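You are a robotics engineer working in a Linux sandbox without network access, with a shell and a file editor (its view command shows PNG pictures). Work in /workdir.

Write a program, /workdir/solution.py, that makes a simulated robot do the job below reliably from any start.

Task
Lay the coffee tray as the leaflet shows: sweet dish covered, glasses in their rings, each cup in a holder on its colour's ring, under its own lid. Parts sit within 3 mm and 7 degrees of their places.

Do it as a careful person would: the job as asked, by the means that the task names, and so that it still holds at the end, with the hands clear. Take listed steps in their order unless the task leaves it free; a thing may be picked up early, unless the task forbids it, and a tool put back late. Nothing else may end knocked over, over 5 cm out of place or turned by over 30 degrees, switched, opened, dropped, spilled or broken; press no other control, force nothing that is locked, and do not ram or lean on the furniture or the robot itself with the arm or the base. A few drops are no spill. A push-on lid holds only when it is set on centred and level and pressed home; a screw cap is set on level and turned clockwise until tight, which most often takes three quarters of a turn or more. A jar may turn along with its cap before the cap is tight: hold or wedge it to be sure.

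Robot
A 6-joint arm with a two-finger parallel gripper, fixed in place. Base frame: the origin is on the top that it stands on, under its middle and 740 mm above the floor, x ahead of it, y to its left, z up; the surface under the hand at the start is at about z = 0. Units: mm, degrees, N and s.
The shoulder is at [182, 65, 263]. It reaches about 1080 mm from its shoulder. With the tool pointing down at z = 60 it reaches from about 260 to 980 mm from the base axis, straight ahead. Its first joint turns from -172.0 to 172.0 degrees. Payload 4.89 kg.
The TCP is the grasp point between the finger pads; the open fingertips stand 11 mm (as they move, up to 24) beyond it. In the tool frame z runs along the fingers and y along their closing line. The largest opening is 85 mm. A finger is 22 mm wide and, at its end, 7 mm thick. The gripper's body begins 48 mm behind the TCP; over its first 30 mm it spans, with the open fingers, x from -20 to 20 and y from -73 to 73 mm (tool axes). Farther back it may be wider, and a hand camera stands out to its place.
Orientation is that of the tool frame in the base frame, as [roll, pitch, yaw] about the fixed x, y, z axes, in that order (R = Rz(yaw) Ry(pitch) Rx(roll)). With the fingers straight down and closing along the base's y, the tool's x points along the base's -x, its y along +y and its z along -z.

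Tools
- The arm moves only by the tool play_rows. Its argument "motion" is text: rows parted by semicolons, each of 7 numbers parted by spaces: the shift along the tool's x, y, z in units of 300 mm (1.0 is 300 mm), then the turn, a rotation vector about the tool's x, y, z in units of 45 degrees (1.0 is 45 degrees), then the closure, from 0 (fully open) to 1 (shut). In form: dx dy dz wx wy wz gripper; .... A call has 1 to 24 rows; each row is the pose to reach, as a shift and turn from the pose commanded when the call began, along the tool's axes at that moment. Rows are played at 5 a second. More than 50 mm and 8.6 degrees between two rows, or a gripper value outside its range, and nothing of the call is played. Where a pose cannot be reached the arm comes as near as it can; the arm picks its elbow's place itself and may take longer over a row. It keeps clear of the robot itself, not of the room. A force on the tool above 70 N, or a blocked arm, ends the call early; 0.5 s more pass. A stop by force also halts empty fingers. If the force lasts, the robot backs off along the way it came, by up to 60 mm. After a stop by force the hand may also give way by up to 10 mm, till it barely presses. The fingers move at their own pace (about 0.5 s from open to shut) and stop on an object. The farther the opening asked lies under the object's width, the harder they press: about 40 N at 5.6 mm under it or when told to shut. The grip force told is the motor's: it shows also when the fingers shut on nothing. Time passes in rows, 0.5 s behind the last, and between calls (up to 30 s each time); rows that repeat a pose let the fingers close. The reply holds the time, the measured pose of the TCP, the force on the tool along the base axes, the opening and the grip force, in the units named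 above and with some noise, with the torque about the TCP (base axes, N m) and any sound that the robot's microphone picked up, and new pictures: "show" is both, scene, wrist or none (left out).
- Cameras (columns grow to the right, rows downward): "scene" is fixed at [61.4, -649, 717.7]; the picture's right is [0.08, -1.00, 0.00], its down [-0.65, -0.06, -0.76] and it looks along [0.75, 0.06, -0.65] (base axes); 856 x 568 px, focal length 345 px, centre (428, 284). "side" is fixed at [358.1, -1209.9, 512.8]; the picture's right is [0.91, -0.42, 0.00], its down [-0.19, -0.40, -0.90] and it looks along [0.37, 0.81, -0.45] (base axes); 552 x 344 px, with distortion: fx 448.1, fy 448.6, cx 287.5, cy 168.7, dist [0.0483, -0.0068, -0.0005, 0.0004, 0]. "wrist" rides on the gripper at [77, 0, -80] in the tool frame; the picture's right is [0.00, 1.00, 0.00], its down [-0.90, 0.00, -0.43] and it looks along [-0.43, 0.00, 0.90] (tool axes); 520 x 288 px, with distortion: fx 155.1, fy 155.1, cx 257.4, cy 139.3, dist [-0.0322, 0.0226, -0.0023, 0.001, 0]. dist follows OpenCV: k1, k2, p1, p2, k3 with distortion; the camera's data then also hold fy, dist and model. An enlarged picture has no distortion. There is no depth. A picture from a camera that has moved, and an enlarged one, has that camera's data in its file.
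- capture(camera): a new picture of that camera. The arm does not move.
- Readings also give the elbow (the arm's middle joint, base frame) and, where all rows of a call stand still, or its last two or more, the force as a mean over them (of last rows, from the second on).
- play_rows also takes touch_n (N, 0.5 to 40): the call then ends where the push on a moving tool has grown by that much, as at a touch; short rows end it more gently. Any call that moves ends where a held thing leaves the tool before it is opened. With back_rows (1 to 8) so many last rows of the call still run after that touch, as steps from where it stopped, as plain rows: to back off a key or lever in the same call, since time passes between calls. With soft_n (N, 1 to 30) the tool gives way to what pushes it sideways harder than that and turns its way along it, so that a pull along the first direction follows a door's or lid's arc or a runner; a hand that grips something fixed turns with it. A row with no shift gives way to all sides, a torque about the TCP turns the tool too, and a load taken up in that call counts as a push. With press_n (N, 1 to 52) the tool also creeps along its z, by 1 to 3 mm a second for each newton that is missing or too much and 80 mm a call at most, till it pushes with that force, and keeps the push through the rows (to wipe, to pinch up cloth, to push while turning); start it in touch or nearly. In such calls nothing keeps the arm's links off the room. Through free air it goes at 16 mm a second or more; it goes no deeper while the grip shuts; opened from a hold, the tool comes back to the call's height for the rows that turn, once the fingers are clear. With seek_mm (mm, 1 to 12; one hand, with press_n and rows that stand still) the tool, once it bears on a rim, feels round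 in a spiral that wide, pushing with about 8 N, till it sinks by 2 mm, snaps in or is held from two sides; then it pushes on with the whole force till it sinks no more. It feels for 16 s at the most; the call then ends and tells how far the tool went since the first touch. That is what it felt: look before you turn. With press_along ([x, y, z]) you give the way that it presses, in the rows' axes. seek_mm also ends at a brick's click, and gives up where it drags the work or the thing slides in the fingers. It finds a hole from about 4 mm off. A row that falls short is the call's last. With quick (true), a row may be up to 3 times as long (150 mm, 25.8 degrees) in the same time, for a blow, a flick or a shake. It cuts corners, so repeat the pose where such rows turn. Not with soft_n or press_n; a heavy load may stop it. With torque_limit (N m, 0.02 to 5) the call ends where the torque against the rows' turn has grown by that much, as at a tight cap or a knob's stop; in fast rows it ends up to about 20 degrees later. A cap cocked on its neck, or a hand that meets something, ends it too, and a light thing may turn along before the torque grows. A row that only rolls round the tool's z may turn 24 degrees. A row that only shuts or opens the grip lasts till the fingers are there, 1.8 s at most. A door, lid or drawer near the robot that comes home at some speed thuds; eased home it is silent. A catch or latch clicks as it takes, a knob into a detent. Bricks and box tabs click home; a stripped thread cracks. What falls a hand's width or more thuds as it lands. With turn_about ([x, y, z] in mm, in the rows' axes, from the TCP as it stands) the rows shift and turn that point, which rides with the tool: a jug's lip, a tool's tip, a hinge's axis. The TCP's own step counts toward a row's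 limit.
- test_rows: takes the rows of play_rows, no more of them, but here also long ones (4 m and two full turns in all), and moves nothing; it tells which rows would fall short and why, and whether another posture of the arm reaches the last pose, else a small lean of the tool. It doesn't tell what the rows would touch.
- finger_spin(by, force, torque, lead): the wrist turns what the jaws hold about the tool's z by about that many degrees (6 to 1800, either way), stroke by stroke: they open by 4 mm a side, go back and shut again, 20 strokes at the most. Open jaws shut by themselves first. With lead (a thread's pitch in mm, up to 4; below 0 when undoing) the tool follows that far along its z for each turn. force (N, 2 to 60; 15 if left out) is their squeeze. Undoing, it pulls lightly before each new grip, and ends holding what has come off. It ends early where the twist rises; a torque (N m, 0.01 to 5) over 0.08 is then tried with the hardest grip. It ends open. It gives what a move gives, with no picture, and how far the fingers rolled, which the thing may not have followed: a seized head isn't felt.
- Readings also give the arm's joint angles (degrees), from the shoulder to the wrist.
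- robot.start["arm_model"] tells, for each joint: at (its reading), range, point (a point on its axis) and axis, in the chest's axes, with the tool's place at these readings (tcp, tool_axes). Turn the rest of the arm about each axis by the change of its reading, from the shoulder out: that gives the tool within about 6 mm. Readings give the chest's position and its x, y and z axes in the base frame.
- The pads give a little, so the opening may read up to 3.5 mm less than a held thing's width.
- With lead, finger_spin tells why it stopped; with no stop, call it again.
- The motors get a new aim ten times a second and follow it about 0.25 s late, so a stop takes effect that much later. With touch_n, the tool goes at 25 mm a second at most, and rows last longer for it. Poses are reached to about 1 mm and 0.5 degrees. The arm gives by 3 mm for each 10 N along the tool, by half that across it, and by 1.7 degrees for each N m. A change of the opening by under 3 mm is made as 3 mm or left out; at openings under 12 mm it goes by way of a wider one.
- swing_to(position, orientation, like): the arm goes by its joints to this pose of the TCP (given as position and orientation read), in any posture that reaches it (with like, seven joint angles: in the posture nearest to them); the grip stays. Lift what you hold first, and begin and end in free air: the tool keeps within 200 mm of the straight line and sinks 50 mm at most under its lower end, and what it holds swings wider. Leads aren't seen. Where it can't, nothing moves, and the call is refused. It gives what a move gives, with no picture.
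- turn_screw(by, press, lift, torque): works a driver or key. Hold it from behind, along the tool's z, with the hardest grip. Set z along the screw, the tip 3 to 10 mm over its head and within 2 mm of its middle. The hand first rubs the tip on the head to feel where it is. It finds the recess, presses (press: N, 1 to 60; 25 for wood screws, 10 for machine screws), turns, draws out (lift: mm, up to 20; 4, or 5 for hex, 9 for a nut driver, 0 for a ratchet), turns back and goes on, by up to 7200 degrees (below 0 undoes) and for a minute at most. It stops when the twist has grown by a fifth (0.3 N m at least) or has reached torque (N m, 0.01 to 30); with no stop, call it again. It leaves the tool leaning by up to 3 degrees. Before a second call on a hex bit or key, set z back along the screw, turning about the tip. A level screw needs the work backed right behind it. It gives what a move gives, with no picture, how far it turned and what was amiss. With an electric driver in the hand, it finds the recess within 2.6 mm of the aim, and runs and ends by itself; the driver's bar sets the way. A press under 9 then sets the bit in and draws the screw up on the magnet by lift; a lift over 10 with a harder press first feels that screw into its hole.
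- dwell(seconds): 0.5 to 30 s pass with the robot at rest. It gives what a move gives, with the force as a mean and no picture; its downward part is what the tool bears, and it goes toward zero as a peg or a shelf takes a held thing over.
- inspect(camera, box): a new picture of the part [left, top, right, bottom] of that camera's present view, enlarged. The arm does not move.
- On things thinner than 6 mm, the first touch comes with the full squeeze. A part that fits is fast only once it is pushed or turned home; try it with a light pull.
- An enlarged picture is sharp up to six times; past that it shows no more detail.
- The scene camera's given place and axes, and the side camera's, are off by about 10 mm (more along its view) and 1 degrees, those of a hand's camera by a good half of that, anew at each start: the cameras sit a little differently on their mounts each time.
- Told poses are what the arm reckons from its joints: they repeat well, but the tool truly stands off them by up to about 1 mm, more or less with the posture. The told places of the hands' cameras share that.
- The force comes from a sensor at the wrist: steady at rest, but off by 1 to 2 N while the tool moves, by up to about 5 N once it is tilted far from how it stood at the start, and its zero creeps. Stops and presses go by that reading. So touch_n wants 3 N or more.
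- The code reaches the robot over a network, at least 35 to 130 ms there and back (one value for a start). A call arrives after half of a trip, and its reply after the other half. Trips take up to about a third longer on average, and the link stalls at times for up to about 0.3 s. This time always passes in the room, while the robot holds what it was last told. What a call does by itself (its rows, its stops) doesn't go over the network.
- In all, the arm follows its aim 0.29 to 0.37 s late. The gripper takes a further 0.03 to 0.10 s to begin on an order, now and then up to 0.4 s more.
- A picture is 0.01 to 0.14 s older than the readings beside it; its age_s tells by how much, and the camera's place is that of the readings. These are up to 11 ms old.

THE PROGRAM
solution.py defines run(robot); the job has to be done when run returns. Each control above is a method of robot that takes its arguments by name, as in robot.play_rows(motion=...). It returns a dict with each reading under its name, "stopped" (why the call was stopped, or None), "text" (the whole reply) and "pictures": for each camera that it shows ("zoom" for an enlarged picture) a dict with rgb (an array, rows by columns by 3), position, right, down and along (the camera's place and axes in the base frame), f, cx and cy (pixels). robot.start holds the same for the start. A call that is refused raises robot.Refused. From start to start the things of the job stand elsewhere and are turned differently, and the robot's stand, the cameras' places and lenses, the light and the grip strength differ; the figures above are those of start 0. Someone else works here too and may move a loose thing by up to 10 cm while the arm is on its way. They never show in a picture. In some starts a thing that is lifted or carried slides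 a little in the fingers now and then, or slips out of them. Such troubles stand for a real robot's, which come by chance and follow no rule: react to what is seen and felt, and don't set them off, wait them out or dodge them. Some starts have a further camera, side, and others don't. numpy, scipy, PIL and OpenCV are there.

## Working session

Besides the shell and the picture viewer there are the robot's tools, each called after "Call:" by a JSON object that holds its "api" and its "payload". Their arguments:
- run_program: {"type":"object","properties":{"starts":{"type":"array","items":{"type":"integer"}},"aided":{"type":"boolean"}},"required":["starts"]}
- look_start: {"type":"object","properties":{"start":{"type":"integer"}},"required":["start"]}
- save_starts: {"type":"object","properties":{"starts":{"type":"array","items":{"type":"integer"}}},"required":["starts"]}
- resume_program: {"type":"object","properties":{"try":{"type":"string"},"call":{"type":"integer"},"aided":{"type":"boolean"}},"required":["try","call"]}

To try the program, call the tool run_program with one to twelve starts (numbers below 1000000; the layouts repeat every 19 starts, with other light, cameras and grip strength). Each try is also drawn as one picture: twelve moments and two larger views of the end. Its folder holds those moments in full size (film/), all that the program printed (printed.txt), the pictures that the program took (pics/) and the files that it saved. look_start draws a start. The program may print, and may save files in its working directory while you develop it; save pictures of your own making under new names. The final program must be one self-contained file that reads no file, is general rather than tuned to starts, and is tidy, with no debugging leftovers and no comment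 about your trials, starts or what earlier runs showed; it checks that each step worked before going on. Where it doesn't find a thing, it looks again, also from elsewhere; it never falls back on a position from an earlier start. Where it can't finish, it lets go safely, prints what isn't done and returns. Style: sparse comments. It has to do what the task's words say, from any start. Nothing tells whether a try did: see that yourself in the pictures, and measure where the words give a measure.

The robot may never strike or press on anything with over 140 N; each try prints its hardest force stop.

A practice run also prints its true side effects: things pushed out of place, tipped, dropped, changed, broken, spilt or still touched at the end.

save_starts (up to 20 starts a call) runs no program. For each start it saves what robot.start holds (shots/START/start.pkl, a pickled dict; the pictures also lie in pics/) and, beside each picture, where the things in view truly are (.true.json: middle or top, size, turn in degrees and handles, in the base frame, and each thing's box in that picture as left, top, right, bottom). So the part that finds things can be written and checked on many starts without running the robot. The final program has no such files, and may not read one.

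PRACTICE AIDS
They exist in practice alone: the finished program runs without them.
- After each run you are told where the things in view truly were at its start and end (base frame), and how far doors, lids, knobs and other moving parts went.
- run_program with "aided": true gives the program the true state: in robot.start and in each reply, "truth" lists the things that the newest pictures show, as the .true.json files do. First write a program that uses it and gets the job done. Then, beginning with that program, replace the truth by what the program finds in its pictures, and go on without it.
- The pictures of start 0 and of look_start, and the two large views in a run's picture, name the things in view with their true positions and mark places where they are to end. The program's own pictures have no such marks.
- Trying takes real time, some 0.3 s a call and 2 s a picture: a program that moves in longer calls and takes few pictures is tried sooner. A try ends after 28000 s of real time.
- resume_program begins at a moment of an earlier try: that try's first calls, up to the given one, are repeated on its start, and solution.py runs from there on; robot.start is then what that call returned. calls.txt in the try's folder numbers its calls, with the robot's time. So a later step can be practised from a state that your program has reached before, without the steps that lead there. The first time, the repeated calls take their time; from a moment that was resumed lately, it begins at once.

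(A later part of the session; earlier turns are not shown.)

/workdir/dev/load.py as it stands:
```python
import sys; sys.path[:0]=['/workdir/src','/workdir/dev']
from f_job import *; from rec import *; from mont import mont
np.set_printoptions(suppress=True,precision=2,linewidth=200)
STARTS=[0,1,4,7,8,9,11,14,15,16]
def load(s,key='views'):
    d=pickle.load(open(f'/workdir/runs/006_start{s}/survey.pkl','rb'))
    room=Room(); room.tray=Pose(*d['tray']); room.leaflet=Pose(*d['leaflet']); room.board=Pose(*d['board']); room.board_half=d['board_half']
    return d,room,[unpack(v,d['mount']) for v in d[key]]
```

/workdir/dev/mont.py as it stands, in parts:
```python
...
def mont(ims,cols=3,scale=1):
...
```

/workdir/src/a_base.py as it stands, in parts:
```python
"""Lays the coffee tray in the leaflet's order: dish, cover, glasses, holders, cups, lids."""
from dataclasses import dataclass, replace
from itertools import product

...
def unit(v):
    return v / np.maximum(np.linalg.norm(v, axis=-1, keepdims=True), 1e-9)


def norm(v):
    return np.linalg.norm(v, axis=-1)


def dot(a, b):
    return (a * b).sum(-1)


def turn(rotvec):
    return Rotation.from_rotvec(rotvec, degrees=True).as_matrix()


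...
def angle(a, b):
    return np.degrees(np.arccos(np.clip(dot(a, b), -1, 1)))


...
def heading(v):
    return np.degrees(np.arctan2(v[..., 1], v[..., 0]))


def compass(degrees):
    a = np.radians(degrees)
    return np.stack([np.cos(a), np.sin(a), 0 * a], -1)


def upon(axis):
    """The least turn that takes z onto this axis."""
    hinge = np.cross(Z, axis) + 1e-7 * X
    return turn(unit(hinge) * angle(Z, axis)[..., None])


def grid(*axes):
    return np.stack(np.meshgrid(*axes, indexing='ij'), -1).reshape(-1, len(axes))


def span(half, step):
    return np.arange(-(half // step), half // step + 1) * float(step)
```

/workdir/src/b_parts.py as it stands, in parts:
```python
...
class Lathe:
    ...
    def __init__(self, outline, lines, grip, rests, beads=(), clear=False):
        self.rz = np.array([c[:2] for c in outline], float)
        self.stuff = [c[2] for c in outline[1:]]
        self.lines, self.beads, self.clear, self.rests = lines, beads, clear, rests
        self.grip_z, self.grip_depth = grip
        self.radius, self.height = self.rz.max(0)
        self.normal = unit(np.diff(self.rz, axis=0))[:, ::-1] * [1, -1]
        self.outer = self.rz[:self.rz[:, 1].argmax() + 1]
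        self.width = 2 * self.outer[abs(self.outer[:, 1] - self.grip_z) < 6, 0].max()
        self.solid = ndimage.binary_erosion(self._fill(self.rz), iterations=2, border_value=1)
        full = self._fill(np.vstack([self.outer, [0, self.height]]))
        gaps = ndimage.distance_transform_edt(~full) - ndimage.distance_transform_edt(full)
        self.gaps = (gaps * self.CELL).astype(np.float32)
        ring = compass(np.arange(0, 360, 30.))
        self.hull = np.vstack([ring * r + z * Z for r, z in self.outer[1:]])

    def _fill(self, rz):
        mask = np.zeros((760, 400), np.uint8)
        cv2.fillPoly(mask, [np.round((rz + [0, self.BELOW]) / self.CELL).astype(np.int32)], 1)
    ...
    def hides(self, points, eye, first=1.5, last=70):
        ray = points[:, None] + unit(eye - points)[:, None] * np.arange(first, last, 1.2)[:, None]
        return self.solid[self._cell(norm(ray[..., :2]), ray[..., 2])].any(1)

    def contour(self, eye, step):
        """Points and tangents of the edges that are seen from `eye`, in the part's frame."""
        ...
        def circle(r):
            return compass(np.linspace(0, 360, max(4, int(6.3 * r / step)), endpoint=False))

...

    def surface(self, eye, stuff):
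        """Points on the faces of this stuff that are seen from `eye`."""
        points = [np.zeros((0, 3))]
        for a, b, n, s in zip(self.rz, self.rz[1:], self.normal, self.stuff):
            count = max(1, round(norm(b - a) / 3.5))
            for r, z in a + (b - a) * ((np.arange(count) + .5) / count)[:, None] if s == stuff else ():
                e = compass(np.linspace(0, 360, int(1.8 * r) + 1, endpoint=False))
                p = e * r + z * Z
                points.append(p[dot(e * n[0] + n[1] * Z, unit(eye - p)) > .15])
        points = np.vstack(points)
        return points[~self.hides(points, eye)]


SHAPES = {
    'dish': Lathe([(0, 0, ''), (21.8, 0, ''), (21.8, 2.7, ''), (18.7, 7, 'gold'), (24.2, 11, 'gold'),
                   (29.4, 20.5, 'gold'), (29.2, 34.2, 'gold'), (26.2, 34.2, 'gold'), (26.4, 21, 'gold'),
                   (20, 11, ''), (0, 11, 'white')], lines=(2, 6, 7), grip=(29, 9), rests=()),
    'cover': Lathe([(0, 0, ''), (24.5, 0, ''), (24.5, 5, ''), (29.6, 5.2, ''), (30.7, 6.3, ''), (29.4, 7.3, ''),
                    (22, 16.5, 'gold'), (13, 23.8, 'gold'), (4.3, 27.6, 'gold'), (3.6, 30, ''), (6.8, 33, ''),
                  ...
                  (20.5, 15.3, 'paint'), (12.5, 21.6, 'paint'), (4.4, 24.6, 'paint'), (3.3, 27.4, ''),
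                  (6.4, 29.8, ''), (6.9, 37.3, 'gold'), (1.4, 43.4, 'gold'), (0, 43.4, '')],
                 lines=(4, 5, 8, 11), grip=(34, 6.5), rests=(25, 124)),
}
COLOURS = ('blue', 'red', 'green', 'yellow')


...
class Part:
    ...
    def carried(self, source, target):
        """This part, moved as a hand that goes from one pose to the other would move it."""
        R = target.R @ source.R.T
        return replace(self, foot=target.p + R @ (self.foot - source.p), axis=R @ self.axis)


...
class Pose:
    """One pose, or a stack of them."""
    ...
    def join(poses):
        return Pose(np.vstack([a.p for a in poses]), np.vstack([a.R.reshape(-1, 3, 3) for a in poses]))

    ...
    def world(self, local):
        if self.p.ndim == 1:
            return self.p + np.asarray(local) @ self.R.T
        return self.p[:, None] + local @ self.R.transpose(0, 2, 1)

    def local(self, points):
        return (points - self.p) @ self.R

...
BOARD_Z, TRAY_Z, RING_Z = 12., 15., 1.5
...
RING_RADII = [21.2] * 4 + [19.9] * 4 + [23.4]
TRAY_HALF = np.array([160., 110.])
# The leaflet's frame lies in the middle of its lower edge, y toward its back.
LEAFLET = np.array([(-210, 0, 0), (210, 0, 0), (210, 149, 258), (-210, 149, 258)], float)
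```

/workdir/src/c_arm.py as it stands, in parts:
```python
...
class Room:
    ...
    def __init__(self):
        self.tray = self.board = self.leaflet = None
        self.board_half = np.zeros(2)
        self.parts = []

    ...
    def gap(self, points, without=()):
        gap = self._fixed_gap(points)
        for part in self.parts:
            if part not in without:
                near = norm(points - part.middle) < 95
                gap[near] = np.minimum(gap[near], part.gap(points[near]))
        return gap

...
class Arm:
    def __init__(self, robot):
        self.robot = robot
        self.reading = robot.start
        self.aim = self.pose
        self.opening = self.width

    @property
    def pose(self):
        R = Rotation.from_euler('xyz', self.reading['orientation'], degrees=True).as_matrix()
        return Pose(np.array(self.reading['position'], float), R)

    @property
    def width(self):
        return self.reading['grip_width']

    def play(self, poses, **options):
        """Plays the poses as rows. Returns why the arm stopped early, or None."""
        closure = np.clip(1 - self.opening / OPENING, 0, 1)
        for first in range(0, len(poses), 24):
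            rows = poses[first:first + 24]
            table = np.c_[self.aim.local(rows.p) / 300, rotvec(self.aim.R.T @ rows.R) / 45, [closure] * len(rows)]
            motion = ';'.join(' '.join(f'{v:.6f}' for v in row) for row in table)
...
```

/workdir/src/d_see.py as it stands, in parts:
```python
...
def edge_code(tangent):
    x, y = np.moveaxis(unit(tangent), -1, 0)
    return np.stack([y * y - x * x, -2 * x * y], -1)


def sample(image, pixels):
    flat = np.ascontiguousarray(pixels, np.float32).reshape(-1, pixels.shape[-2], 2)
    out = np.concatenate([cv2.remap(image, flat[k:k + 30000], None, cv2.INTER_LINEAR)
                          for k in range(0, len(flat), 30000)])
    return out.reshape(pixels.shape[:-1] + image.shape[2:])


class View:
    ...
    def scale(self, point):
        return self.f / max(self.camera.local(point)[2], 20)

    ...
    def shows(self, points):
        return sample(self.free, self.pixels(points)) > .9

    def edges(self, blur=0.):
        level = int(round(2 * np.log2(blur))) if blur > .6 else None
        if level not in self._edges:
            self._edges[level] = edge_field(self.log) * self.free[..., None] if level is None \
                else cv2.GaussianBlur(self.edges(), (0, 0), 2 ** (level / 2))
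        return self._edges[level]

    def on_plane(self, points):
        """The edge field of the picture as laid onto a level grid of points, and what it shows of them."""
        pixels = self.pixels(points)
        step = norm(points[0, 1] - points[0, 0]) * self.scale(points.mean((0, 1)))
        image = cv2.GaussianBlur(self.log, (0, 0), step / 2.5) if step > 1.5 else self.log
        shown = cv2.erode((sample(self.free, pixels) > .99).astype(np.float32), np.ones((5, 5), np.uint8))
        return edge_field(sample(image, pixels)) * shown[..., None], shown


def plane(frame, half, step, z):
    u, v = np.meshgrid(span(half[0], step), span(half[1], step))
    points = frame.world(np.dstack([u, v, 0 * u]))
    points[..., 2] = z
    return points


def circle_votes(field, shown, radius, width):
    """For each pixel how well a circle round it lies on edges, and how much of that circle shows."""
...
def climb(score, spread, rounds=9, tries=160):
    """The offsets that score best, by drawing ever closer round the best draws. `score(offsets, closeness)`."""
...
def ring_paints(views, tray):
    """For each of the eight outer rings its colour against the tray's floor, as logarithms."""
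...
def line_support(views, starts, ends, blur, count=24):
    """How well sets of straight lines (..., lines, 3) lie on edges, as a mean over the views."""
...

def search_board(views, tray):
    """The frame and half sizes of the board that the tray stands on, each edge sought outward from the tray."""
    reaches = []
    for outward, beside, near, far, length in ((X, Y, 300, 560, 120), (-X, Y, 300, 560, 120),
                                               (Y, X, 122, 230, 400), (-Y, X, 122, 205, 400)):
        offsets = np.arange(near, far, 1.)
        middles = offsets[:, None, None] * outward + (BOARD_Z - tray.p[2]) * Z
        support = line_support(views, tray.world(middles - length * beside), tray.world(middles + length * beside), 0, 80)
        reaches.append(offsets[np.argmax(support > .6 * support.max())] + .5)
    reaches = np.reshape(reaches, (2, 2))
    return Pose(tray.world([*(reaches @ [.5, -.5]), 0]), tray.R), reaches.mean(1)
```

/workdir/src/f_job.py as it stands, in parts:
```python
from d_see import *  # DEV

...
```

```bash
cd /workdir; python - <<'E'
s=open('src/d_see.py').read()
old=s[s.index("def search_board"):]
new='''def search_board(views, tray):
    """The frame of the board that the tray stands on, from its four edges."""
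    def score(q, blur):
        corners = Pose(tray.world(q * [1, 1, 0]) * [1, 1, 0], turn(q[:, 2:] * Z) @ tray.R).world(BOARD)
        return line_support(views, corners, np.roll(corners, 1, 1), blur, 60)

    coarse = grid(span(60, 4), span(52, 4), [0])
    q = coarse[score(coarse, 3.).argmax()]
    q = q + climb(lambda d, sigma: score(q + d, sigma[0]), (3, 3, .5), 5, 64)
    return Pose(tray.world(q * [1, 1, 0]) * [1, 1, 0], turn(q[2] * Z) @ tray.R)
'''
s=s.replace(old,new)
open('src/d_see.py','w').write(s)
s=open('src/b_parts.py').read()
s=s.replace("TRAY_HALF = np.array([160., 110.])\n","TRAY_HALF, BOARD_HALF = np.array([160., 110.]), np.array([428., 162.])\nBOARD = np.c_[BOARD_HALF * [(1, 1), (-1, 1), (-1, -1), (1, -1)], [BOARD_Z] * 4]\n")
open('src/b_parts.py','w').write(s)
s=open('src/c_arm.py').read()
s=s.replace("        self.board_half = np.zeros(2)\n","").replace("self.board_half","BOARD_HALF")
open('src/c_arm.py','w').write(s)
s=open('src/f_job.py').read()
s=s.replace("from d_see import *","from e_find import *")
open('src/f_job.py','w').write(s)
E
cat > src/e_find.py <<'E'
from d_see import *  # DEV


# ---------------------------------------------------------------- finding the parts

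def unhidden(points, eye, others):
    """Which of the points no other part hides from the eye."""
    keep = np.ones(len(points), bool)
    for other in others:
        way = eye - points.mean(0)
        along = np.clip(dot(other.middle - points.mean(0), way) / dot(way, way), 0, 1)
        if not other.shape.clear and norm(points.mean(0) + along * way - other.middle) < 80:
            frame = other.frame
            keep &= ~other.shape.hides(frame.local(points), frame.local(eye), last=130)
    return keep


def outline(part, view, step, others=()):
    """The part's contour as far as this view shows it: points, their edge codes, and the share shown."""
    frame = part.frame
    points, tangents = part.shape.contour(frame.local(view.eye), step)
    points, tangents = frame.world(points), tangents @ frame.R.T
    keep = view.shows(points)
    if keep.any():
        keep &= unhidden(points, view.eye, others)
    points, tangents = points[keep], tangents[keep]
    return points, edge_code(view.pixels(points + .1 * tangents) - view.pixels(points)), keep.mean()


def showing(views, point, margin):
    """The views that show, in some detail, what lies within `margin` of the point."""
    around = point + margin * np.vstack([np.zeros(3), compass(np.arange(0, 360, 45.))])
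    return [v for v in views if v.f > .7 * norm(point - v.eye) and v.shows(around).any()]


def fit(part, views, spread, axes=np.eye(3), pivot=None, others=(), passes=2, step=2.5, tries=120):
    """The part, moved onto the edges of the views. `spread`: how far it may shift along and turn about the axes."""
    spread = np.array(spread, float)
    views = showing(views, part.middle, part.shape.radius)
    for _ in range(passes):
        seen = [(v, *outline(part, v, step, others)) for v in views]
        seen = [s[:3] for s in seen if s[3] > .12]
        if not seen:
            return replace(part, match=0.)
        centre = part.middle if pivot is None else pivot
        count = sum(len(points) for _, points, _ in seen) + 60 / step

        def moved(q):
            return Pose(centre + q[..., :3] @ axes.T, turn(q[..., 3:] @ axes.T))

        def score(q, sigma):
            blur, motion = .45 * max(sigma[:3].max(), sigma[3:].max() * .4), moved(q)
            return sum(dot(sample(v.edges(min(blur, 3.) * v.scale(centre)), v.pixels(motion.world(points - centre))),
                           code).sum(1) for v, points, code in seen) / count

        best = climb(score, spread, 7, tries)
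        part = replace(part.carried(Pose(centre, np.eye(3)), moved(best)), match=score(best[None], 0 * spread)[0])
        spread = np.minimum(spread, [1.2] * 3 + [2.5] * 3)
    return part


def resting(part, room):
    """The part, lowered or raised onto the floor under it."""
    if part.tilt < 3:
        return replace(part, foot=part.foot * [1, 1, 0] + room.floor(part.foot) * Z)
    hull = part.hull
    return replace(part, foot=part.foot + (room.floor(hull) - hull[:, 2]).max() * Z)


def peaks(scores, size, least, most):
    """Indices of the highest local peaks."""
    at = np.argwhere((scores == ndimage.maximum_filter(scores, size)) & (scores > least))
    return [tuple(k) for k in at[np.argsort(-scores[tuple(at.T)])[:most]]]


def upright_guesses(views, room, frame, half, kinds):
    """Places where the rim of an upright part shows."""
    step, guesses = 1.5, []
    for kind, floor in product(kinds, (BOARD_Z + 1, 0)):
        radius, height = SHAPES[kind].rim
        points = plane(frame, half, step, floor + height)
        votes, seen = np.zeros((2,) + points.shape[:2], np.float32)
        for view in views:
            shown = np.argwhere(view.shows(points[::8, ::8]) & (view.f > .7 * norm(points[::8, ::8] - view.eye)))
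            if len(shown) > 8:
                (j0, i0), (j1, i1) = np.maximum(8 * shown.min(0) - 24, 0), 8 * shown.max(0) + 24
                v, s = circle_votes(*view.on_plane(points[j0:j1, i0:i1]), radius / step, 1.)
                votes[j0:j1, i0:i1] += v
                seen[j0:j1, i0:i1] += s
        votes = votes / (seen + .4) * (abs(room.floor(points) - floor) < 6)
        guesses += [resting(Part(kind, points[k], Z, match=votes[k]), room) for k in peaks(votes, 13, .1, 24)]
    return guesses


def lying_guesses(views, room, frame, half, kind, known):
    """Places and directions where the contour of a toppled part shows, tried square by square."""
    shape, guesses = SHAPES[kind], []
    square = np.c_[grid(span(40, 4), span(40, 4)), np.zeros(441)]
    for corner in grid(span(half[0], 84), span(half[1], 84), [0]):
        middles = frame.world(corner + square) * [1, 1, 0]
        middles += (room.floor(middles) + 22)[:, None] * Z
        near = showing(views, middles[220], 30)
        shown = sum(v.shows(middles) for v in near) + np.zeros(441)
        busy = sum(sample(v.busy, v.pixels(middles)) for v in near) / np.maximum(shown, 1)
        open_ = (shown > 0) & (busy > .055) & (room.gap(middles + 8 * Z, room.parts) > 0)
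        for part in known:
            open_ &= part.gap(middles) > 12
        if not open_.any():
            continue
        middles = middles[open_]
        best = []
        for tilt, yaw in product(shape.rests, range(0, 360, 15)):
            axis = turn(tilt * compass(yaw)) @ Z
            part = Part(kind, middles.mean(0) - axis * shape.height / 2, axis)
            shifts = middles - part.middle
            hull = part.hull[np.argsort(part.hull[:, 2])[:24]] + shifts[:, None]
            shifts[:, 2] += (room.floor(hull) - hull[..., 2]).max(1)
            frame_of_part = part.frame
            total, count = 0, 20
            for view in near:
                points, tangents = shape.template(frame_of_part.local(view.eye))
                points, tangents = frame_of_part.world(points), tangents @ frame_of_part.R.T
                code = edge_code(view.pixels(points + .1 * tangents) - view.pixels(points))
                pixels = view.pixels(points + shifts[:, None])
                total = total + dot(sample(view.edges(1.8 * view.scale(part.middle)), pixels), code).sum(1)
                count = count + sample(view.free, pixels).sum(1)
            k = np.argmax(total / count)
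            best.append(replace(part, foot=part.foot + shifts[k], match=(total / count)[k]))
        guesses += sorted(best, key=lambda p: -p.match)[:4]
    return sorted(guesses, key=lambda p: -p.match)


def tint(part, views, stuff, others=()):
    """The typical colour of the part's faces of this stuff, as logarithms."""
    samples = [np.zeros((0, 3))]
    for view in showing(views, part.middle, part.shape.radius):
        points = part.frame.world(part.shape.surface(part.frame.local(view.eye), stuff))
        if len(points):
            points = points[view.shows(points) & unhidden(points, view.eye, others)]
        if len(points):
            samples.append(sample(view.log, view.pixels(points)))
    samples = np.vstack(samples)
    return np.median(samples - samples.mean(1, keepdims=True), 0) if len(samples) > 8 else np.zeros(3)
E
python - <<'E'
s=open('/workdir/src/b_parts.py').read()
s=s.replace('''    @property
    def hull(self):
        return self.shape.hull @ upon(self.axis).T + self.foot
''','''    @property
    def frame(self):
        return Pose(self.foot, upon(self.axis))

    @property
    def hull(self):
        return self.frame.world(self.shape.hull)
''')
s=s.replace('''        self.hull = np.vstack([ring * r + z * Z for r, z in self.outer[1:]])
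''','''        self.hull = np.vstack([ring * r + z * Z for r, z in self.outer[1:]])
        self.rim = self.rz[self.rz[:, 0].argmax()] - [.5, 0]
        self.templates = {}
''')
s=s.replace('''    def surface(self, eye, stuff):''','''    def template(self, eye):
        """A sparse contour, near enough to that from `eye`."""
        middle = self.height / 2 * Z
        slope = round(angle(unit(eye - middle), Z) / 6) * 6
        if slope not in self.templates:
            self.templates[slope] = self.contour(middle + 300 * turn(slope * Y) @ Z, 6)
        R = turn(heading(eye) * Z)
        return [a @ R.T for a in self.templates[slope]]

    def surface(self, eye, stuff):''')
open('/workdir/src/b_parts.py','w').write(s)
s=open('/workdir/src/d_see.py').read()
s=s.replace('''    def on_plane(self, points):''','''    @cached_property
    def busy(self):
        """How much edge there is round each pixel."""
        return cv2.GaussianBlur(norm(self.edges()), (0, 0), self.f / 25)

    def on_plane(self, points):''')
open('/workdir/src/d_see.py','w').write(s)
s=open('/workdir/src/a_base.py').read()
s=s.replace("from itertools","from functools import cached_property\nfrom itertools")
open('/workdir/src/a_base.py','w').write(s)
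E
cat >> dev/load.py <<'E'
def kind_of(n):
    return 'holder' if 'holder' in n else 'lid' if 'lid' in n else 'cup' if 'porcelain' in n else 'glass' if 'glass' in n else None
def truth_at(d,p,key='truth'):
    T=[t for t in d[key] if kind_of(t['name'])]
    t=min(T,key=lambda t:norm(np.array(t['centre'])[:2]-p[:2])); return t,np.array(t['centre'])-p
def draw(view,parts,col=(0,255,0),step=1.5):
    im=view.rgb[...,::-1].copy()
    for p in parts:
        pts=outline(p,view,step)[0]
        for x,y in view.pixels(pts): cv2.circle(im,(int(round(x*4)),int(round(y*4))),2,col,-1,cv2.LINE_AA,2)
    return im
E
sed -i 's/; room.board_half=d\[.board_half.\]//' dev/load.py
cat > /tmp/t.py <<'E'
import sys; sys.path[:0]=['/workdir/dev']
from load import *
for s in [1,11]:
    d,room,views=load(s)
    t=time.time(); room.board=search_board(views,room.tray); print('board',room.tray.local(room.board.p),heading(room.board.R[:,0]),time.time()-t)
    t=time.time(); G=upright_guesses(views,room,Pose(room.tray.world([0,20,0]),room.tray.R),(530,270),SHAPES); print(len(G),time.time()-t)
    t=time.time(); F=[(fit(g,views,(2,2,0,0,0,0),passes=1,step=4,tries=40),g) for g in G]; print(time.time()-t)
    F.sort(key=lambda f:-f[0].match)
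    acc=[]
    for f,g in F[:60]:
        dup=[a for a in acc if norm(a.foot[:2]-f.foot[:2])<30]
        t,e=truth_at(d,f.middle)
        if not dup: acc.append(f)
        if not dup or dup[0].kind!=f.kind and f.match>.7*dup[0].match: print('  dup' if dup else 'NEW',f.kind,room.tray.local(f.foot).round(),round(g.match,2),round(f.match,2),t['name'] if norm(e)<20 else '',e if norm(e)<20 else '')
        if len(acc)>21: break
E
python /tmp/t.py
```

```text
board [  0.4  -23.44 -15.11] 44.9718583807321 2.253695249557495
288 6.87175989151001
4.714070081710815
NEW lid [-230. -180.   -3.] 0.57 0.66 blue cup lid [-1.1   0.16  0.3 ]
NEW cup [-304.  -82.   -3.] 0.57 0.64 yellow porcelain cup [-0.5  -0.09  0.  ]
NEW lid [ 210. -171.   -3.] 0.53 0.64 red cup lid [-0.61  1.08  0.3 ]
NEW cup [313. 139.  -3.] 0.5 0.63 blue porcelain cup [-0.9   0.56  0.  ]
NEW holder [-363.   12.   -3.] 0.59 0.62 cup holder [-0.72 -0.38  0.5 ]
NEW cup [416.  42.  -3.] 0.51 0.62 green porcelain cup [-1.05  0.89  0.  ]
NEW lid [-373. -168.   -3.] 0.49 0.61 green cup lid [-1.4  -0.25  0.3 ]
NEW cup [-218.    8.   -3.] 0.52 0.6 red porcelain cup [-0.88 -0.51  0.  ]
NEW dish [-146. -163.   -3.] 0.45 0.59  
NEW holder [218.   8.  -3.] 0.57 0.59 cup holder [-0.98  0.96  0.5 ]
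NEW holder [ 304. -112.   -3.] 0.55 0.56 cup holder [-0.91  1.12  0.5 ]
NEW lid [312.  55.  -3.] 0.54 0.56 yellow cup lid [-1.44  0.11  0.3 ]
NEW glass [409. 119.  -3.] 0.5 0.55  
NEW cover [389. -64.  -3.] 0.48 0.51  
  dup cup [-147. -160.   -3.] 0.6 0.51  
NEW glass [-297.    7.   -3.] 0.42 0.5 small water glass [-0.55  0.09 -0.15]
NEW glass [211.  79.  -3.] 0.46 0.48 small water glass [-0.9   0.23 -0.15]
  dup cup [-362.   11.   -3.] 0.52 0.45 cup holder [-2.22  0.7  -1.  ]
  dup cup [217.  10.  -3.] 0.52 0.45 cup holder [ 0.72  0.13 -1.  ]
  dup cup [ 303. -110.   -3.] 0.59 0.45 cup holder [ 0.91  0.21 -1.  ]
NEW lid [ 1. 11.  0.] 0.5 0.39  
NEW lid [-35.  78.   0.] 0.35 0.35  
NEW lid [-109.  -60.    0.] 0.51 0.32  
NEW lid [33. 77.  0.] 0.33 0.32  
  dup holder [-34.  73.   0.] 0.23 0.32  
  dup holder [35. 73.  0.] 0.23 0.31  
NEW holder [112. -62.   0.] 0.21 0.31  
  dup glass [-41.  68.   0.] 0.21 0.31  
  dup dish [-110.  -64.    0.] 0.28 0.3  
  dup lid [116. -61.   0.] 0.43 0.3  
NEW lid [ 35. -58.   0.] 0.48 0.3  
board [ -0.54 -22.12 -15.26] 45.169664083314835 2.0512654781341553
288 7.64799427986145
4.771841526031494
NEW lid [-163. -177.   -3.] 0.58 0.62 blue cup lid [ 0.31 -1.16  0.3 ]
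NEW holder [218.   7.  -3.] 0.61 0.61 cup holder [ 0.13 -1.26  0.5 ]
NEW cup [-301.  -20.   -3.] 0.54 0.6 yellow porcelain cup [-0.26 -1.38  0.  ]
NEW lid [304.   7.  -3.] 0.59 0.6 yellow cup lid [ 0.42 -1.09  0.3 ]
NEW lid [  82. -176.   -3.] 0.53 0.58 red cup lid [-0.12 -1.21  0.3 ]
NEW holder [-401.   86.   -3.] 0.54 0.58 cup holder [-0.53 -1.35  0.5 ]
NEW dish [-216.  -33.   -3.] 0.48 0.56  
NEW cup [ 303. -174.   -3.] 0.47 0.54 green porcelain cup [-0.21 -0.36  0.  ]
NEW cup [ -60. -173.   -3.] 0.42 0.53 red porcelain cup [ 0.34 -0.4   0.  ]
NEW holder [-409.    5.   -3.] 0.55 0.52 cup holder [-0.01 -1.08  0.5 ]
  dup cup [-401.   85.   -3.] 0.51 0.49 cup holder [-1.08 -0.86 -1.  ]
NEW holder [ 198. -168.   -3.] 0.46 0.49 cup holder [ 0.06 -0.3   0.5 ]
  dup cup [216.   8.  -3.] 0.54 0.49 cup holder [ 1.96 -0.66 -1.  ]
NEW cover [ 399. -181.   -3.] 0.44 0.49  
  dup cup [-407.    6.   -3.] 0.51 0.46 cup holder [-0.71 -3.13 -1.  ]
  dup cup [ 197. -165.   -3.] 0.5 0.46 cup holder [ 2.88 -1.89 -1.  ]
NEW glass [-289.   75.   -3.] 0.4 0.42 small water glass [-0.23 -1.03 -0.15]
NEW glass [389. 121.  -3.] 0.37 0.4  
NEW glass [212.  81.  -3.] 0.37 0.39 small water glass [ 0.58 -0.52 -0.15]
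NEW glass [-356. -155.   -3.] 0.37 0.38 small water glass [-0.08 -1.15 -0.15]
  dup lid [ 398. -179.   -3.] 0.39 0.36  
  dup dish [ 199. -172.   -3.] 0.36 0.35 cup holder [-3.48  1.99  5.9 ]
NEW lid [-320.  153.  -15.] 0.47 0.35 green cup lid [-4.23  3.74  6.3 ]
NEW lid [-1.  6.  0.] 0.42 0.35  
NEW lid [-112.  -59.    0.] 0.5 0.33  
NEW lid [-35.  79.   0.] 0.29 0.33  
NEW cover [115. -72.   0.] 0.37 0.32  
NEW lid [34. 77.  0.] 0.28 0.32  
```

```bash
cd /workdir; cat > /tmp/t.py <<'E'
import sys; sys.path[:0]=['/workdir/dev']
from load import *
out={}
c2=lambda t:(round(t[0]-t[1],2),round(t[1]-t[2],2))
for s in STARTS:
    d,room,views=load(s)
    room.board=search_board(views,room.tray)
    G=upright_guesses(views,room,Pose(room.tray.world([0,20,0]),room.tray.R),(530,270),SHAPES)
    F=[fit(g,views,(2,2,0,0,0,0),passes=1,step=4,tries=40) for g in G]
    F.sort(key=lambda f:-f.match)
    acc=[]
    for f in F:
        if not [a for a in acc if norm(a.foot[:2]-f.foot[:2])<30] and f.match>.28: acc.append(f)
    rows=[]
    for f in acc:
        t,e=truth_at(d,f.middle)
        rows.append((f,t['name'] if norm(e)<20 else '',{st:tint(f,views,st,[a for a in acc if a is not f and a.match>.42]) for st in set(f.shape.stuff)-{''}},room.tray.local(f.foot)))
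    out[s]=(rows,ring_paints(views,room.tray),room.board)
pickle.dump(out,open('/tmp/up.pkl','wb'))
E
time python /tmp/t.py; cat > /tmp/t2.py <<'E'
import sys; sys.path[:0]=['/workdir/dev']
from load import *
out=pickle.load(open('/tmp/up.pkl','rb'))
c2=lambda t:'(%.2f %.2f)'%(t[0]-t[1],t[1]-t[2])
from collections import defaultdict
D=defaultdict(list)
for s,(rows,paints,board) in out.items():
    for k,p in enumerate(paints[:5]): D['ring%d'%k].append(c2(p))
    for f,name,tints,loc in rows:
        ontray=(abs(loc[:2])<TRAY_HALF).all()
        for st,t in tints.items():
            if ontray and f.match<.34: continue
            D[('TRAY ' if ontray else '')+f.kind+' '+(name.split()[0] if kind_of(name) in('cup','lid') else '')+' '+st].append(c2(t))
        D['match '+('TRAY ' if ontray else '')+f.kind+(' T' if name else '')].append('%.2f'%f.match)
for k in sorted(D):
    v=D[k]
    print(k,len(v),' '.join(v[:12]) if 'match' not in k else ' '.join(sorted(v)[:5]+['..']+sorted(v)[-5:]))
E
python /tmp/t2.py
```

```text
TRAY glass  glass 2 (0.56 0.43) (0.47 0.37)
TRAY lid  gold 13 (0.56 0.43) (0.57 0.41) (0.55 0.45) (0.56 0.44) (0.56 0.44) (0.55 0.43) (0.48 0.39) (0.58 0.46) (0.55 0.43) (0.53 0.44) (0.47 0.39) (0.55 0.43)
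TRAY lid  paint 13 (0.56 0.41) (0.57 0.42) (0.56 0.44) (0.56 0.43) (0.56 0.44) (0.55 0.37) (0.49 0.39) (0.58 0.45) (0.54 0.41) (0.54 0.43) (0.49 0.39) (0.55 0.41)
cover  gold 10 (0.34 0.67) (0.30 0.73) (0.31 0.69) (0.22 0.61) (0.36 0.73) (0.29 0.62) (0.28 0.66) (0.23 0.61) (0.29 0.65) (0.36 0.75)
cup blue paint 8 (0.17 -0.18) (-0.12 -0.41) (0.10 -0.20) (0.20 -0.15) (0.13 -0.27) (0.03 -0.32) (0.15 -0.20) (0.23 -0.09)
cup blue white 8 (0.11 0.10) (0.10 0.11) (0.04 0.08) (0.12 0.13) (0.10 0.10) (0.05 0.09) (0.08 0.10) (0.14 0.16)
cup green paint 10 (-0.03 0.46) (0.02 0.48) (0.04 0.43) (-0.03 0.43) (0.01 0.48) (-0.11 0.38) (-0.04 0.47) (-0.18 0.40) (-0.01 0.46) (0.01 0.52)
cup green white 10 (0.13 0.11) (0.11 0.14) (0.12 0.15) (0.05 0.10) (0.13 0.14) (0.10 0.13) (0.08 0.13) (0.03 0.08) (0.10 0.11) (0.14 0.17)
cup red paint 9 (0.73 0.33) (0.77 0.34) (0.65 0.36) (0.66 0.28) (0.70 0.38) (0.67 0.31) (0.63 0.34) (0.79 0.26) (0.71 0.37)
cup red white 9 (0.13 0.12) (0.10 0.12) (0.12 0.14) (0.05 0.09) (0.12 0.13) (0.11 0.12) (0.07 0.12) (0.04 0.08) (0.13 0.16)
cup yellow paint 9 (0.33 1.13) (0.34 1.10) (0.34 0.94) (0.26 0.85) (0.37 0.87) (0.35 0.91) (0.32 0.89) (0.27 0.92) (0.34 0.90)
cup yellow white 9 (0.12 0.13) (0.10 0.12) (0.12 0.14) (0.04 0.09) (0.12 0.14) (0.11 0.13) (0.07 0.13) (0.05 0.09) (0.08 0.10)
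dish  gold 10 (0.37 0.65) (0.35 0.69) (0.36 0.68) (0.30 0.62) (0.39 0.72) (0.33 0.66) (0.32 0.66) (0.27 0.61) (0.33 0.68) (0.38 0.70)
dish  white 10 (0.13 0.13) (0.11 0.14) (0.11 0.13) (0.04 0.07) (0.11 0.14) (0.10 0.10) (0.09 0.12) (0.05 0.08) (0.09 0.12) (0.14 0.17)
glass  glass 34 (0.10 0.15) (0.13 0.15) (0.19 0.21) (0.08 0.14) (0.12 0.19) (0.12 0.18) (0.11 0.17) (0.13 0.21) (0.13 0.19) (0.16 0.25) (0.05 0.12) (0.03 0.10)
holder  steel 39 (0.12 0.12) (0.13 0.12) (0.12 0.12) (0.13 0.14) (0.11 0.13) (0.11 0.13) (0.11 0.13) (0.11 0.13) (0.11 0.13) (0.11 0.13) (0.11 0.14) (0.05 0.10)
lid  gold 1 (0.20 0.25)
lid  paint 1 (0.22 0.24)
lid blue gold 10 (0.30 0.45) (0.25 0.36) (0.26 0.43) (0.19 0.34) (0.37 0.55) (0.23 0.30) (0.30 0.28) (0.19 0.31) (0.27 0.46) (0.34 0.51)
lid blue paint 10 (-0.29 -0.54) (-0.17 -0.43) (-0.25 -0.49) (-0.29 -0.48) (-0.27 -0.53) (-0.25 -0.51) (-0.29 -0.52) (-0.27 -0.48) (-0.33 -0.56) (-0.26 -0.49)
lid green gold 10 (0.21 0.59) (0.24 0.70) (0.27 0.73) (0.13 0.56) (0.36 0.79) (0.20 0.66) (-0.60 0.46) (0.06 0.54) (0.21 0.62) (0.31 0.76)
lid green paint 10 (-0.52 0.47) (-0.46 0.43) (-0.46 0.46) (-0.52 0.39) (-0.57 0.50) (-0.55 0.44) (-0.47 0.44) (-0.53 0.40) (-0.49 0.41) (-0.50 0.50)
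lid red gold 10 (0.44 0.69) (0.44 0.70) (0.52 0.68) (0.33 0.62) (0.45 0.75) (0.45 0.66) (0.41 0.64) (0.36 0.57) (0.38 0.65) (0.49 0.73)
lid red paint 10 (1.04 0.16) (0.98 0.19) (1.00 0.19) (0.93 0.12) (1.15 0.23) (1.02 0.16) (1.00 0.19) (0.87 0.12) (1.02 0.15) (1.10 0.24)
lid yellow gold 10 (0.39 0.80) (0.32 0.78) (0.40 0.87) (0.13 0.95) (0.39 0.87) (0.37 0.76) (0.37 0.84) (0.25 0.74) (0.18 0.88) (0.44 0.99)
lid yellow paint 10 (0.25 1.10) (0.16 0.67) (0.30 1.07) (0.15 0.77) (0.31 1.24) (0.19 0.93) (0.26 1.18) (0.21 1.05) (0.21 0.93) (0.33 1.37)
match TRAY cover 3 0.28 0.29 0.32 .. 0.28 0.29 0.32
match TRAY dish 1 0.33 .. 0.33
match TRAY glass 4 0.32 0.33 0.37 0.38 .. 0.32 0.33 0.37 0.38
match TRAY holder 5 0.29 0.30 0.30 0.31 0.32 .. 0.29 0.30 0.30 0.31 0.32
match TRAY lid 44 0.28 0.28 0.28 0.28 0.29 .. 0.36 0.36 0.37 0.39 0.40
match cover 10 0.49 0.49 0.51 0.51 0.51 .. 0.51 0.55 0.55 0.58 0.60
match cup T 36 0.51 0.52 0.52 0.53 0.53 .. 0.62 0.63 0.63 0.64 0.64
match dish 10 0.49 0.53 0.53 0.55 0.56 .. 0.57 0.58 0.58 0.59 0.59
match glass 8 0.39 0.40 0.43 0.44 0.44 .. 0.44 0.44 0.46 0.48 0.55
match glass T 26 0.38 0.39 0.41 0.41 0.42 .. 0.48 0.50 0.50 0.51 0.52
match holder T 39 0.49 0.51 0.52 0.53 0.53 .. 0.63 0.63 0.64 0.64 0.65
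match lid 1 0.29 .. 0.29
match lid T 40 0.29 0.35 0.39 0.56 0.56 .. 0.67 0.68 0.68 0.69 0.70
ring0 10 (-0.78 -0.95) (-0.83 -0.94) (-0.80 -0.94) (-0.78 -0.92) (-0.76 -0.95) (-0.70 -0.93) (-0.70 -0.94) (-0.77 -0.87) (-0.72 -0.92) (-0.70 -0.92)
ring1 10 (0.52 -0.26) (0.32 -0.29) (0.39 -0.27) (0.42 -0.26) (0.51 -0.24) (0.51 -0.25) (0.48 -0.23) (0.37 -0.26) (0.53 -0.24) (0.53 -0.24)
ring2 10 (-1.05 0.03) (-1.08 0.04) (-1.03 0.04) (-1.00 0.00) (-1.03 0.03) (-1.00 0.03) (-0.99 0.04) (-1.01 -0.00) (-0.99 0.04) (-1.00 0.03)
ring3 10 (-0.34 0.65) (-0.25 0.85) (-0.40 0.21) (-0.37 0.38) (-0.37 0.57) (-0.34 0.41) (-0.32 0.68) (-0.37 0.11) (-0.27 0.85) (-0.23 0.84)
ring4 10 (0.02 0.01) (0.02 -0.01) (0.01 -0.03) (0.02 0.01) (0.04 0.02) (0.01 -0.02) (0.01 -0.01) (0.02 0.00) (0.06 0.05) (0.00 -0.01)
real	2m40.118s
user	2m37.929s
sys	0m0.646s
```

```bash
cd /workdir; python - <<'E'
s=open('/workdir/src/e_find.py').read()
s=s[:s.index("def tint(")]+'''def tint(part, views, stuff, others=()):
    """The typical hue of the part's faces of this stuff; None if they don't show."""
    samples = [np.zeros((0, 2))]
    for view in showing(views, part.middle, part.shape.radius):
        points = part.frame.world(part.shape.surface(part.frame.local(view.eye), stuff))
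        if len(points):
            points = points[view.shows(points) & unhidden(points, view.eye, others)]
        if len(points):
            samples.append(view.hues(points))
    samples = np.vstack(samples)
    if stuff == 'paint':  # glaze seen at a slant mirrors the table
        samples = samples[np.argsort(norm(samples - WOOD))[int(.6 * len(samples)):]]
    return np.median(samples, 0) if len(samples) > 5 else None


def judged(part, views, others=()):
    """The part with its colour, and with a lower match where it hasn't the look of its kind."""
    part = replace(part)
    for stuff in set(part.shape.stuff) - {''}:
        hue = tint(part, views, stuff, others)
        if hue is None:
            continue
        if stuff == 'paint':
            colour = max(PAINTS, key=lambda c: dot(unit(PAINTS[c] - WOOD), hue - WOOD))
            part.colour, odd = colour, norm(hue - PAINTS[colour]) > .42 and part.kind == 'lid' or norm(hue - WOOD) < .25
        else:
            odd = norm(hue - GOLD) > .25 if stuff == 'gold' else norm(hue - GREY) > .3
        part.match *= .6 if odd else 1
    return part


def sure(part):
    return part.match > (.33 if part.shape.clear else .42) * (1 if part.tilt < 8 else .8)


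def apart(a, b):
    return min(a.gap(b.at(np.arange(4, b.shape.height, 4.)[:, None])).min(), b.gap(a.middle)) > 6


def lacking(parts):
    """How many of each sort are not among these parts."""
    return Counter(SET) - Counter((p.kind, p.colour) for p in parts)


def search_parts(views, room, centre, half, known):
    """Parts of the set within `half` of `centre`, besides the known ones."""
    frame, found = Pose(centre, room.tray.R), []

    def admit(candidates):
        for part in sorted(candidates, key=lambda p: -p.match):
            if part.match > .25 and all(apart(part, other) for other in known + found):
                part = judged(part, views, known + found)
                yield part

    def keep(candidates):
        for part in sorted(admit(candidates), key=lambda p: -p.match):
            if sure(part) and lacking(known + found)[part.kind, part.colour] \\
                    and all(apart(part, other) for other in known + found):
                found.append(part)

    def kinds():
        return sorted({kind for kind, _ in lacking(known + found)})

    guesses = [g for g in upright_guesses(views, room, frame, half, kinds()) if all(apart(g, k) for k in known)]
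    keep([fit(g, views, (2, 2, 0, 0, 0, 0), others=known, passes=1, step=4, tries=48) for g in guesses])
    for kind in kinds():
        guesses = lying_guesses(views, room, frame, half, kind, known + found)[:14]
        keep([fit(g, views, (3, 3, 1.5, 5, 5, 7), others=known + found, step=4) for g in guesses])
    return found
'''
s=s.replace("peaks(votes, 13, .1, 24)","peaks(votes, 13, .2, 30)")
open('/workdir/src/e_find.py','w').write(s)
s=open('/workdir/src/b_parts.py').read()
s=s.replace("COLOURS = ('blue', 'red', 'green', 'yellow')\n",'''# A hue is (log red/green, log green/blue).
PAINTS = {'blue': np.array([-.27, -.5]), 'red': np.array([1., .18]),
          'green': np.array([-.5, .45]), 'yellow': np.array([.24, .95])}
GOLD, GREY, WOOD = np.array([(.32, .68), (.1, .13), (.3, .3)])
SET = [('dish', ''), ('cover', '')] + [('glass', '')] * 4 + [('holder', '')] * 4 + list(product(('cup', 'lid'), PAINTS))
''')
s=s.replace("(6.4, 29.8, ''), (6.9, 37.3, 'gold'), (1.4, 43.4, 'gold')","(6.4, 29.8, ''), (6.9, 37.3, ''), (1.4, 43.4, '')")
open('/workdir/src/b_parts.py','w').write(s)
s=open('/workdir/src/d_see.py').read()
s=s.replace('''    def edges(self, blur=0.):''','''    def hues(self, points):
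        return -np.diff(sample(self.log, self.pixels(points)))

    def edges(self, blur=0.):''')
open('/workdir/src/d_see.py','w').write(s)
s=open('/workdir/src/a_base.py').read()
s=s.replace("from dataclasses","from collections import Counter\nfrom dataclasses")
open('/workdir/src/a_base.py','w').write(s)
E
cat > dev/tfind.py <<'E'
import sys; sys.path[:0]=['/workdir/dev']
from load import *
cv2.setNumThreads(1)
for s in map(int,sys.argv[1:]):
    d,room,views=load(s)
    room.board=search_board(views,room.tray)
    t=time.time(); P=search_parts(views,room,room.tray.world([0,20,0]),(530,270),[]); t=time.time()-t
    pickle.dump((P,room),open(f'/tmp/parts{s}.pkl','wb'))
    bad=[]
    for p in P:
        tt,e=truth_at(d,p.middle)
        ok=norm(e)<20
        if p.tilt>3 or ok and (norm(e)>2.8 or kind_of(tt['name'])!=p.kind or p.colour not in tt['name']):
            bad.append(f"{p.name} m{p.match:.2f} tilt {p.tilt:.0f} "+(f"[{tt['name']} {tt['tilt']} {e.round(1)}]" if ok else ''))
    print(s,len(P),'%.0fs'%t,'lack',dict(lacking(P)),bad,flush=True)
E
(OMP_NUM_THREADS=1 python dev/tfind.py 1 4 7 8 0 > /tmp/o1 2>&1 & OMP_NUM_THREADS=1 python dev/tfind.py 11 14 15 16 9 > /tmp/o2 2>&1; wait); cat /tmp/o1 /tmp/o2
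```

```text
1 18 82s lack {} ['glass m0.43 tilt 85 ', 'holder m0.41 tilt 77 [cup holder 77 [-1.  -1.   0.9]]']
4 18 105s lack {} ['blue cup m0.58 tilt 83 [blue porcelain cup 83 [1.4 0.2 1.3]]', 'glass m0.42 tilt 85 ']
7 18 60s lack {} ['yellow lid m0.52 tilt 28 [yellow cup lid 27 [-0.7 -0.1  0.2]]']
8 18 104s lack {} ['glass m0.41 tilt 85 ', 'yellow lid m0.37 tilt 25 ']
0 18 11s lack {} []
11 18 114s lack {} ['blue cup m0.57 tilt 84 [blue porcelain cup 83 [ 1.9 -0.4  0.4]]', 'green lid m0.59 tilt 25 [green cup lid 25 [-0.1 -1.9 -0.9]]', 'yellow lid m0.37 tilt 28 ']
14 18 52s lack {} ['glass m0.39 tilt 85 ']
15 18 111s lack {} ['red cup m0.59 tilt 67 [red porcelain cup 66 [ 1.5 -1.7  0.7]]', 'yellow lid m0.64 tilt 25 [yellow cup lid 25 [ 0.5 -0.7  0. ]]']
16 17 141s lack {('lid', 'yellow'): 1} ['yellow cup m0.58 tilt 85 [yellow porcelain cup 83 [-0.5  0.9  1.7]]', 'glass m0.46 tilt 85 ', 'glass m0.29 tilt 87 ']
9 18 11s lack {} []
```

```bash
cd /workdir; cat > dev/showp.py <<'E'
import sys; sys.path[:0]=['/workdir/dev']
from load import *
def crop(v,p,others=(),size=260):
    c=v.pixels(p.middle); h=50*v.scale(p.middle); k=size/2/h
    M=np.array([[k,0,size/2-k*c[0]],[0,k,size/2-k*c[1]]])
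    im=cv2.warpAffine(v.rgb[...,::-1],M,(size,size),flags=cv2.INTER_CUBIC)
    for x,y in (v.pixels(outline(p,v,2.5,others)[0])-c)*k+size/2: cv2.circle(im,(int(x*4),int(y*4)),3,(255,0,255),-1,cv2.LINE_AA,2)
    return im
if __name__=='__main__':
  ims=[]
  for s in map(int,sys.argv[1:]):
    d,_,views=load(s); P,room=pickle.load(open(f'/tmp/parts{s}.pkl','rb'))
    for p in P:
        if p.tilt>60 and p.kind=='glass':
            V=sorted(showing(views,p.middle,10),key=lambda v:-outline(p,v,4)[2])[:3]
            ims+=[crop(v,p) for v in V]; print(s,p.middle,p.axis,truth_at(d,p.middle))
  cv2.imwrite('/tmp/m.png',mont(ims,6))
E
python dev/showp.py 1 4 8 14 16 | cut -c1-220
```

```text
1 [ 515.08 -698.91   16.5 ] [-0.69 -0.72  0.08] ({'name': 'green cup lid', 'centre': [402.0, -663.0, 34.0], 'size': [54.0, 54.0, 43.0], 'yaw': 179.0, 'tilt': 0, 'foot_top_z': [12.0, 55.0]}, array([-113.08,   35.91,   17.
4 [ 620.29 -658.18   16.35] [-0.69 -0.72  0.08] ({'name': 'small water glass', 'centre': [538.0, -569.0, 45.0], 'size': [41.0, 39.0, 66.0], 'yaw': -62.0, 'tilt': 0, 'foot_top_z': [12.0, 78.0]}, array([-82.29,  89.18,  28
8 [ 690.37 -728.88   17.28] [-0.69 -0.72  0.09] ({'name': 'red porcelain cup', 'centre': [666.0, -628.0, 36.0], 'size': [51.0, 51.0, 48.0], 'yaw': -22.0, 'tilt': 0, 'foot_top_z': [12.0, 60.0]}, array([-24.37, 100.88,  18
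14 [ 620.09 -660.14   17.18] [-0.68 -0.72  0.08] ({'name': 'yellow porcelain cup', 'centre': [539.0, -554.0, 36.0], 'size': [51.0, 51.0, 48.0], 'yaw': -136.0, 'tilt': 0, 'foot_top_z': [12.0, 60.0]}, array([-81.09, 106.14
16 [ 655.79 -772.1    17.13] [-0.68 -0.73  0.08] ({'name': 'blue cup lid', 'centre': [571.0, -665.0, 34.0], 'size': [54.0, 54.0, 43.0], 'yaw': 167.0, 'tilt': 0, 'foot_top_z': [12.0, 55.0]}, array([-84.79, 107.1 ,  16.87]
16 [840.94  46.28  21.26] [ 0.7  -0.71  0.06] ({'name': 'green porcelain cup', 'centre': [960.0, -69.0, 36.0], 'size': [51.0, 51.0, 48.0], 'yaw': 45.0, 'tilt': 0, 'foot_top_z': [12.0, 60.0]}, array([ 119.06, -115.28,   1
```

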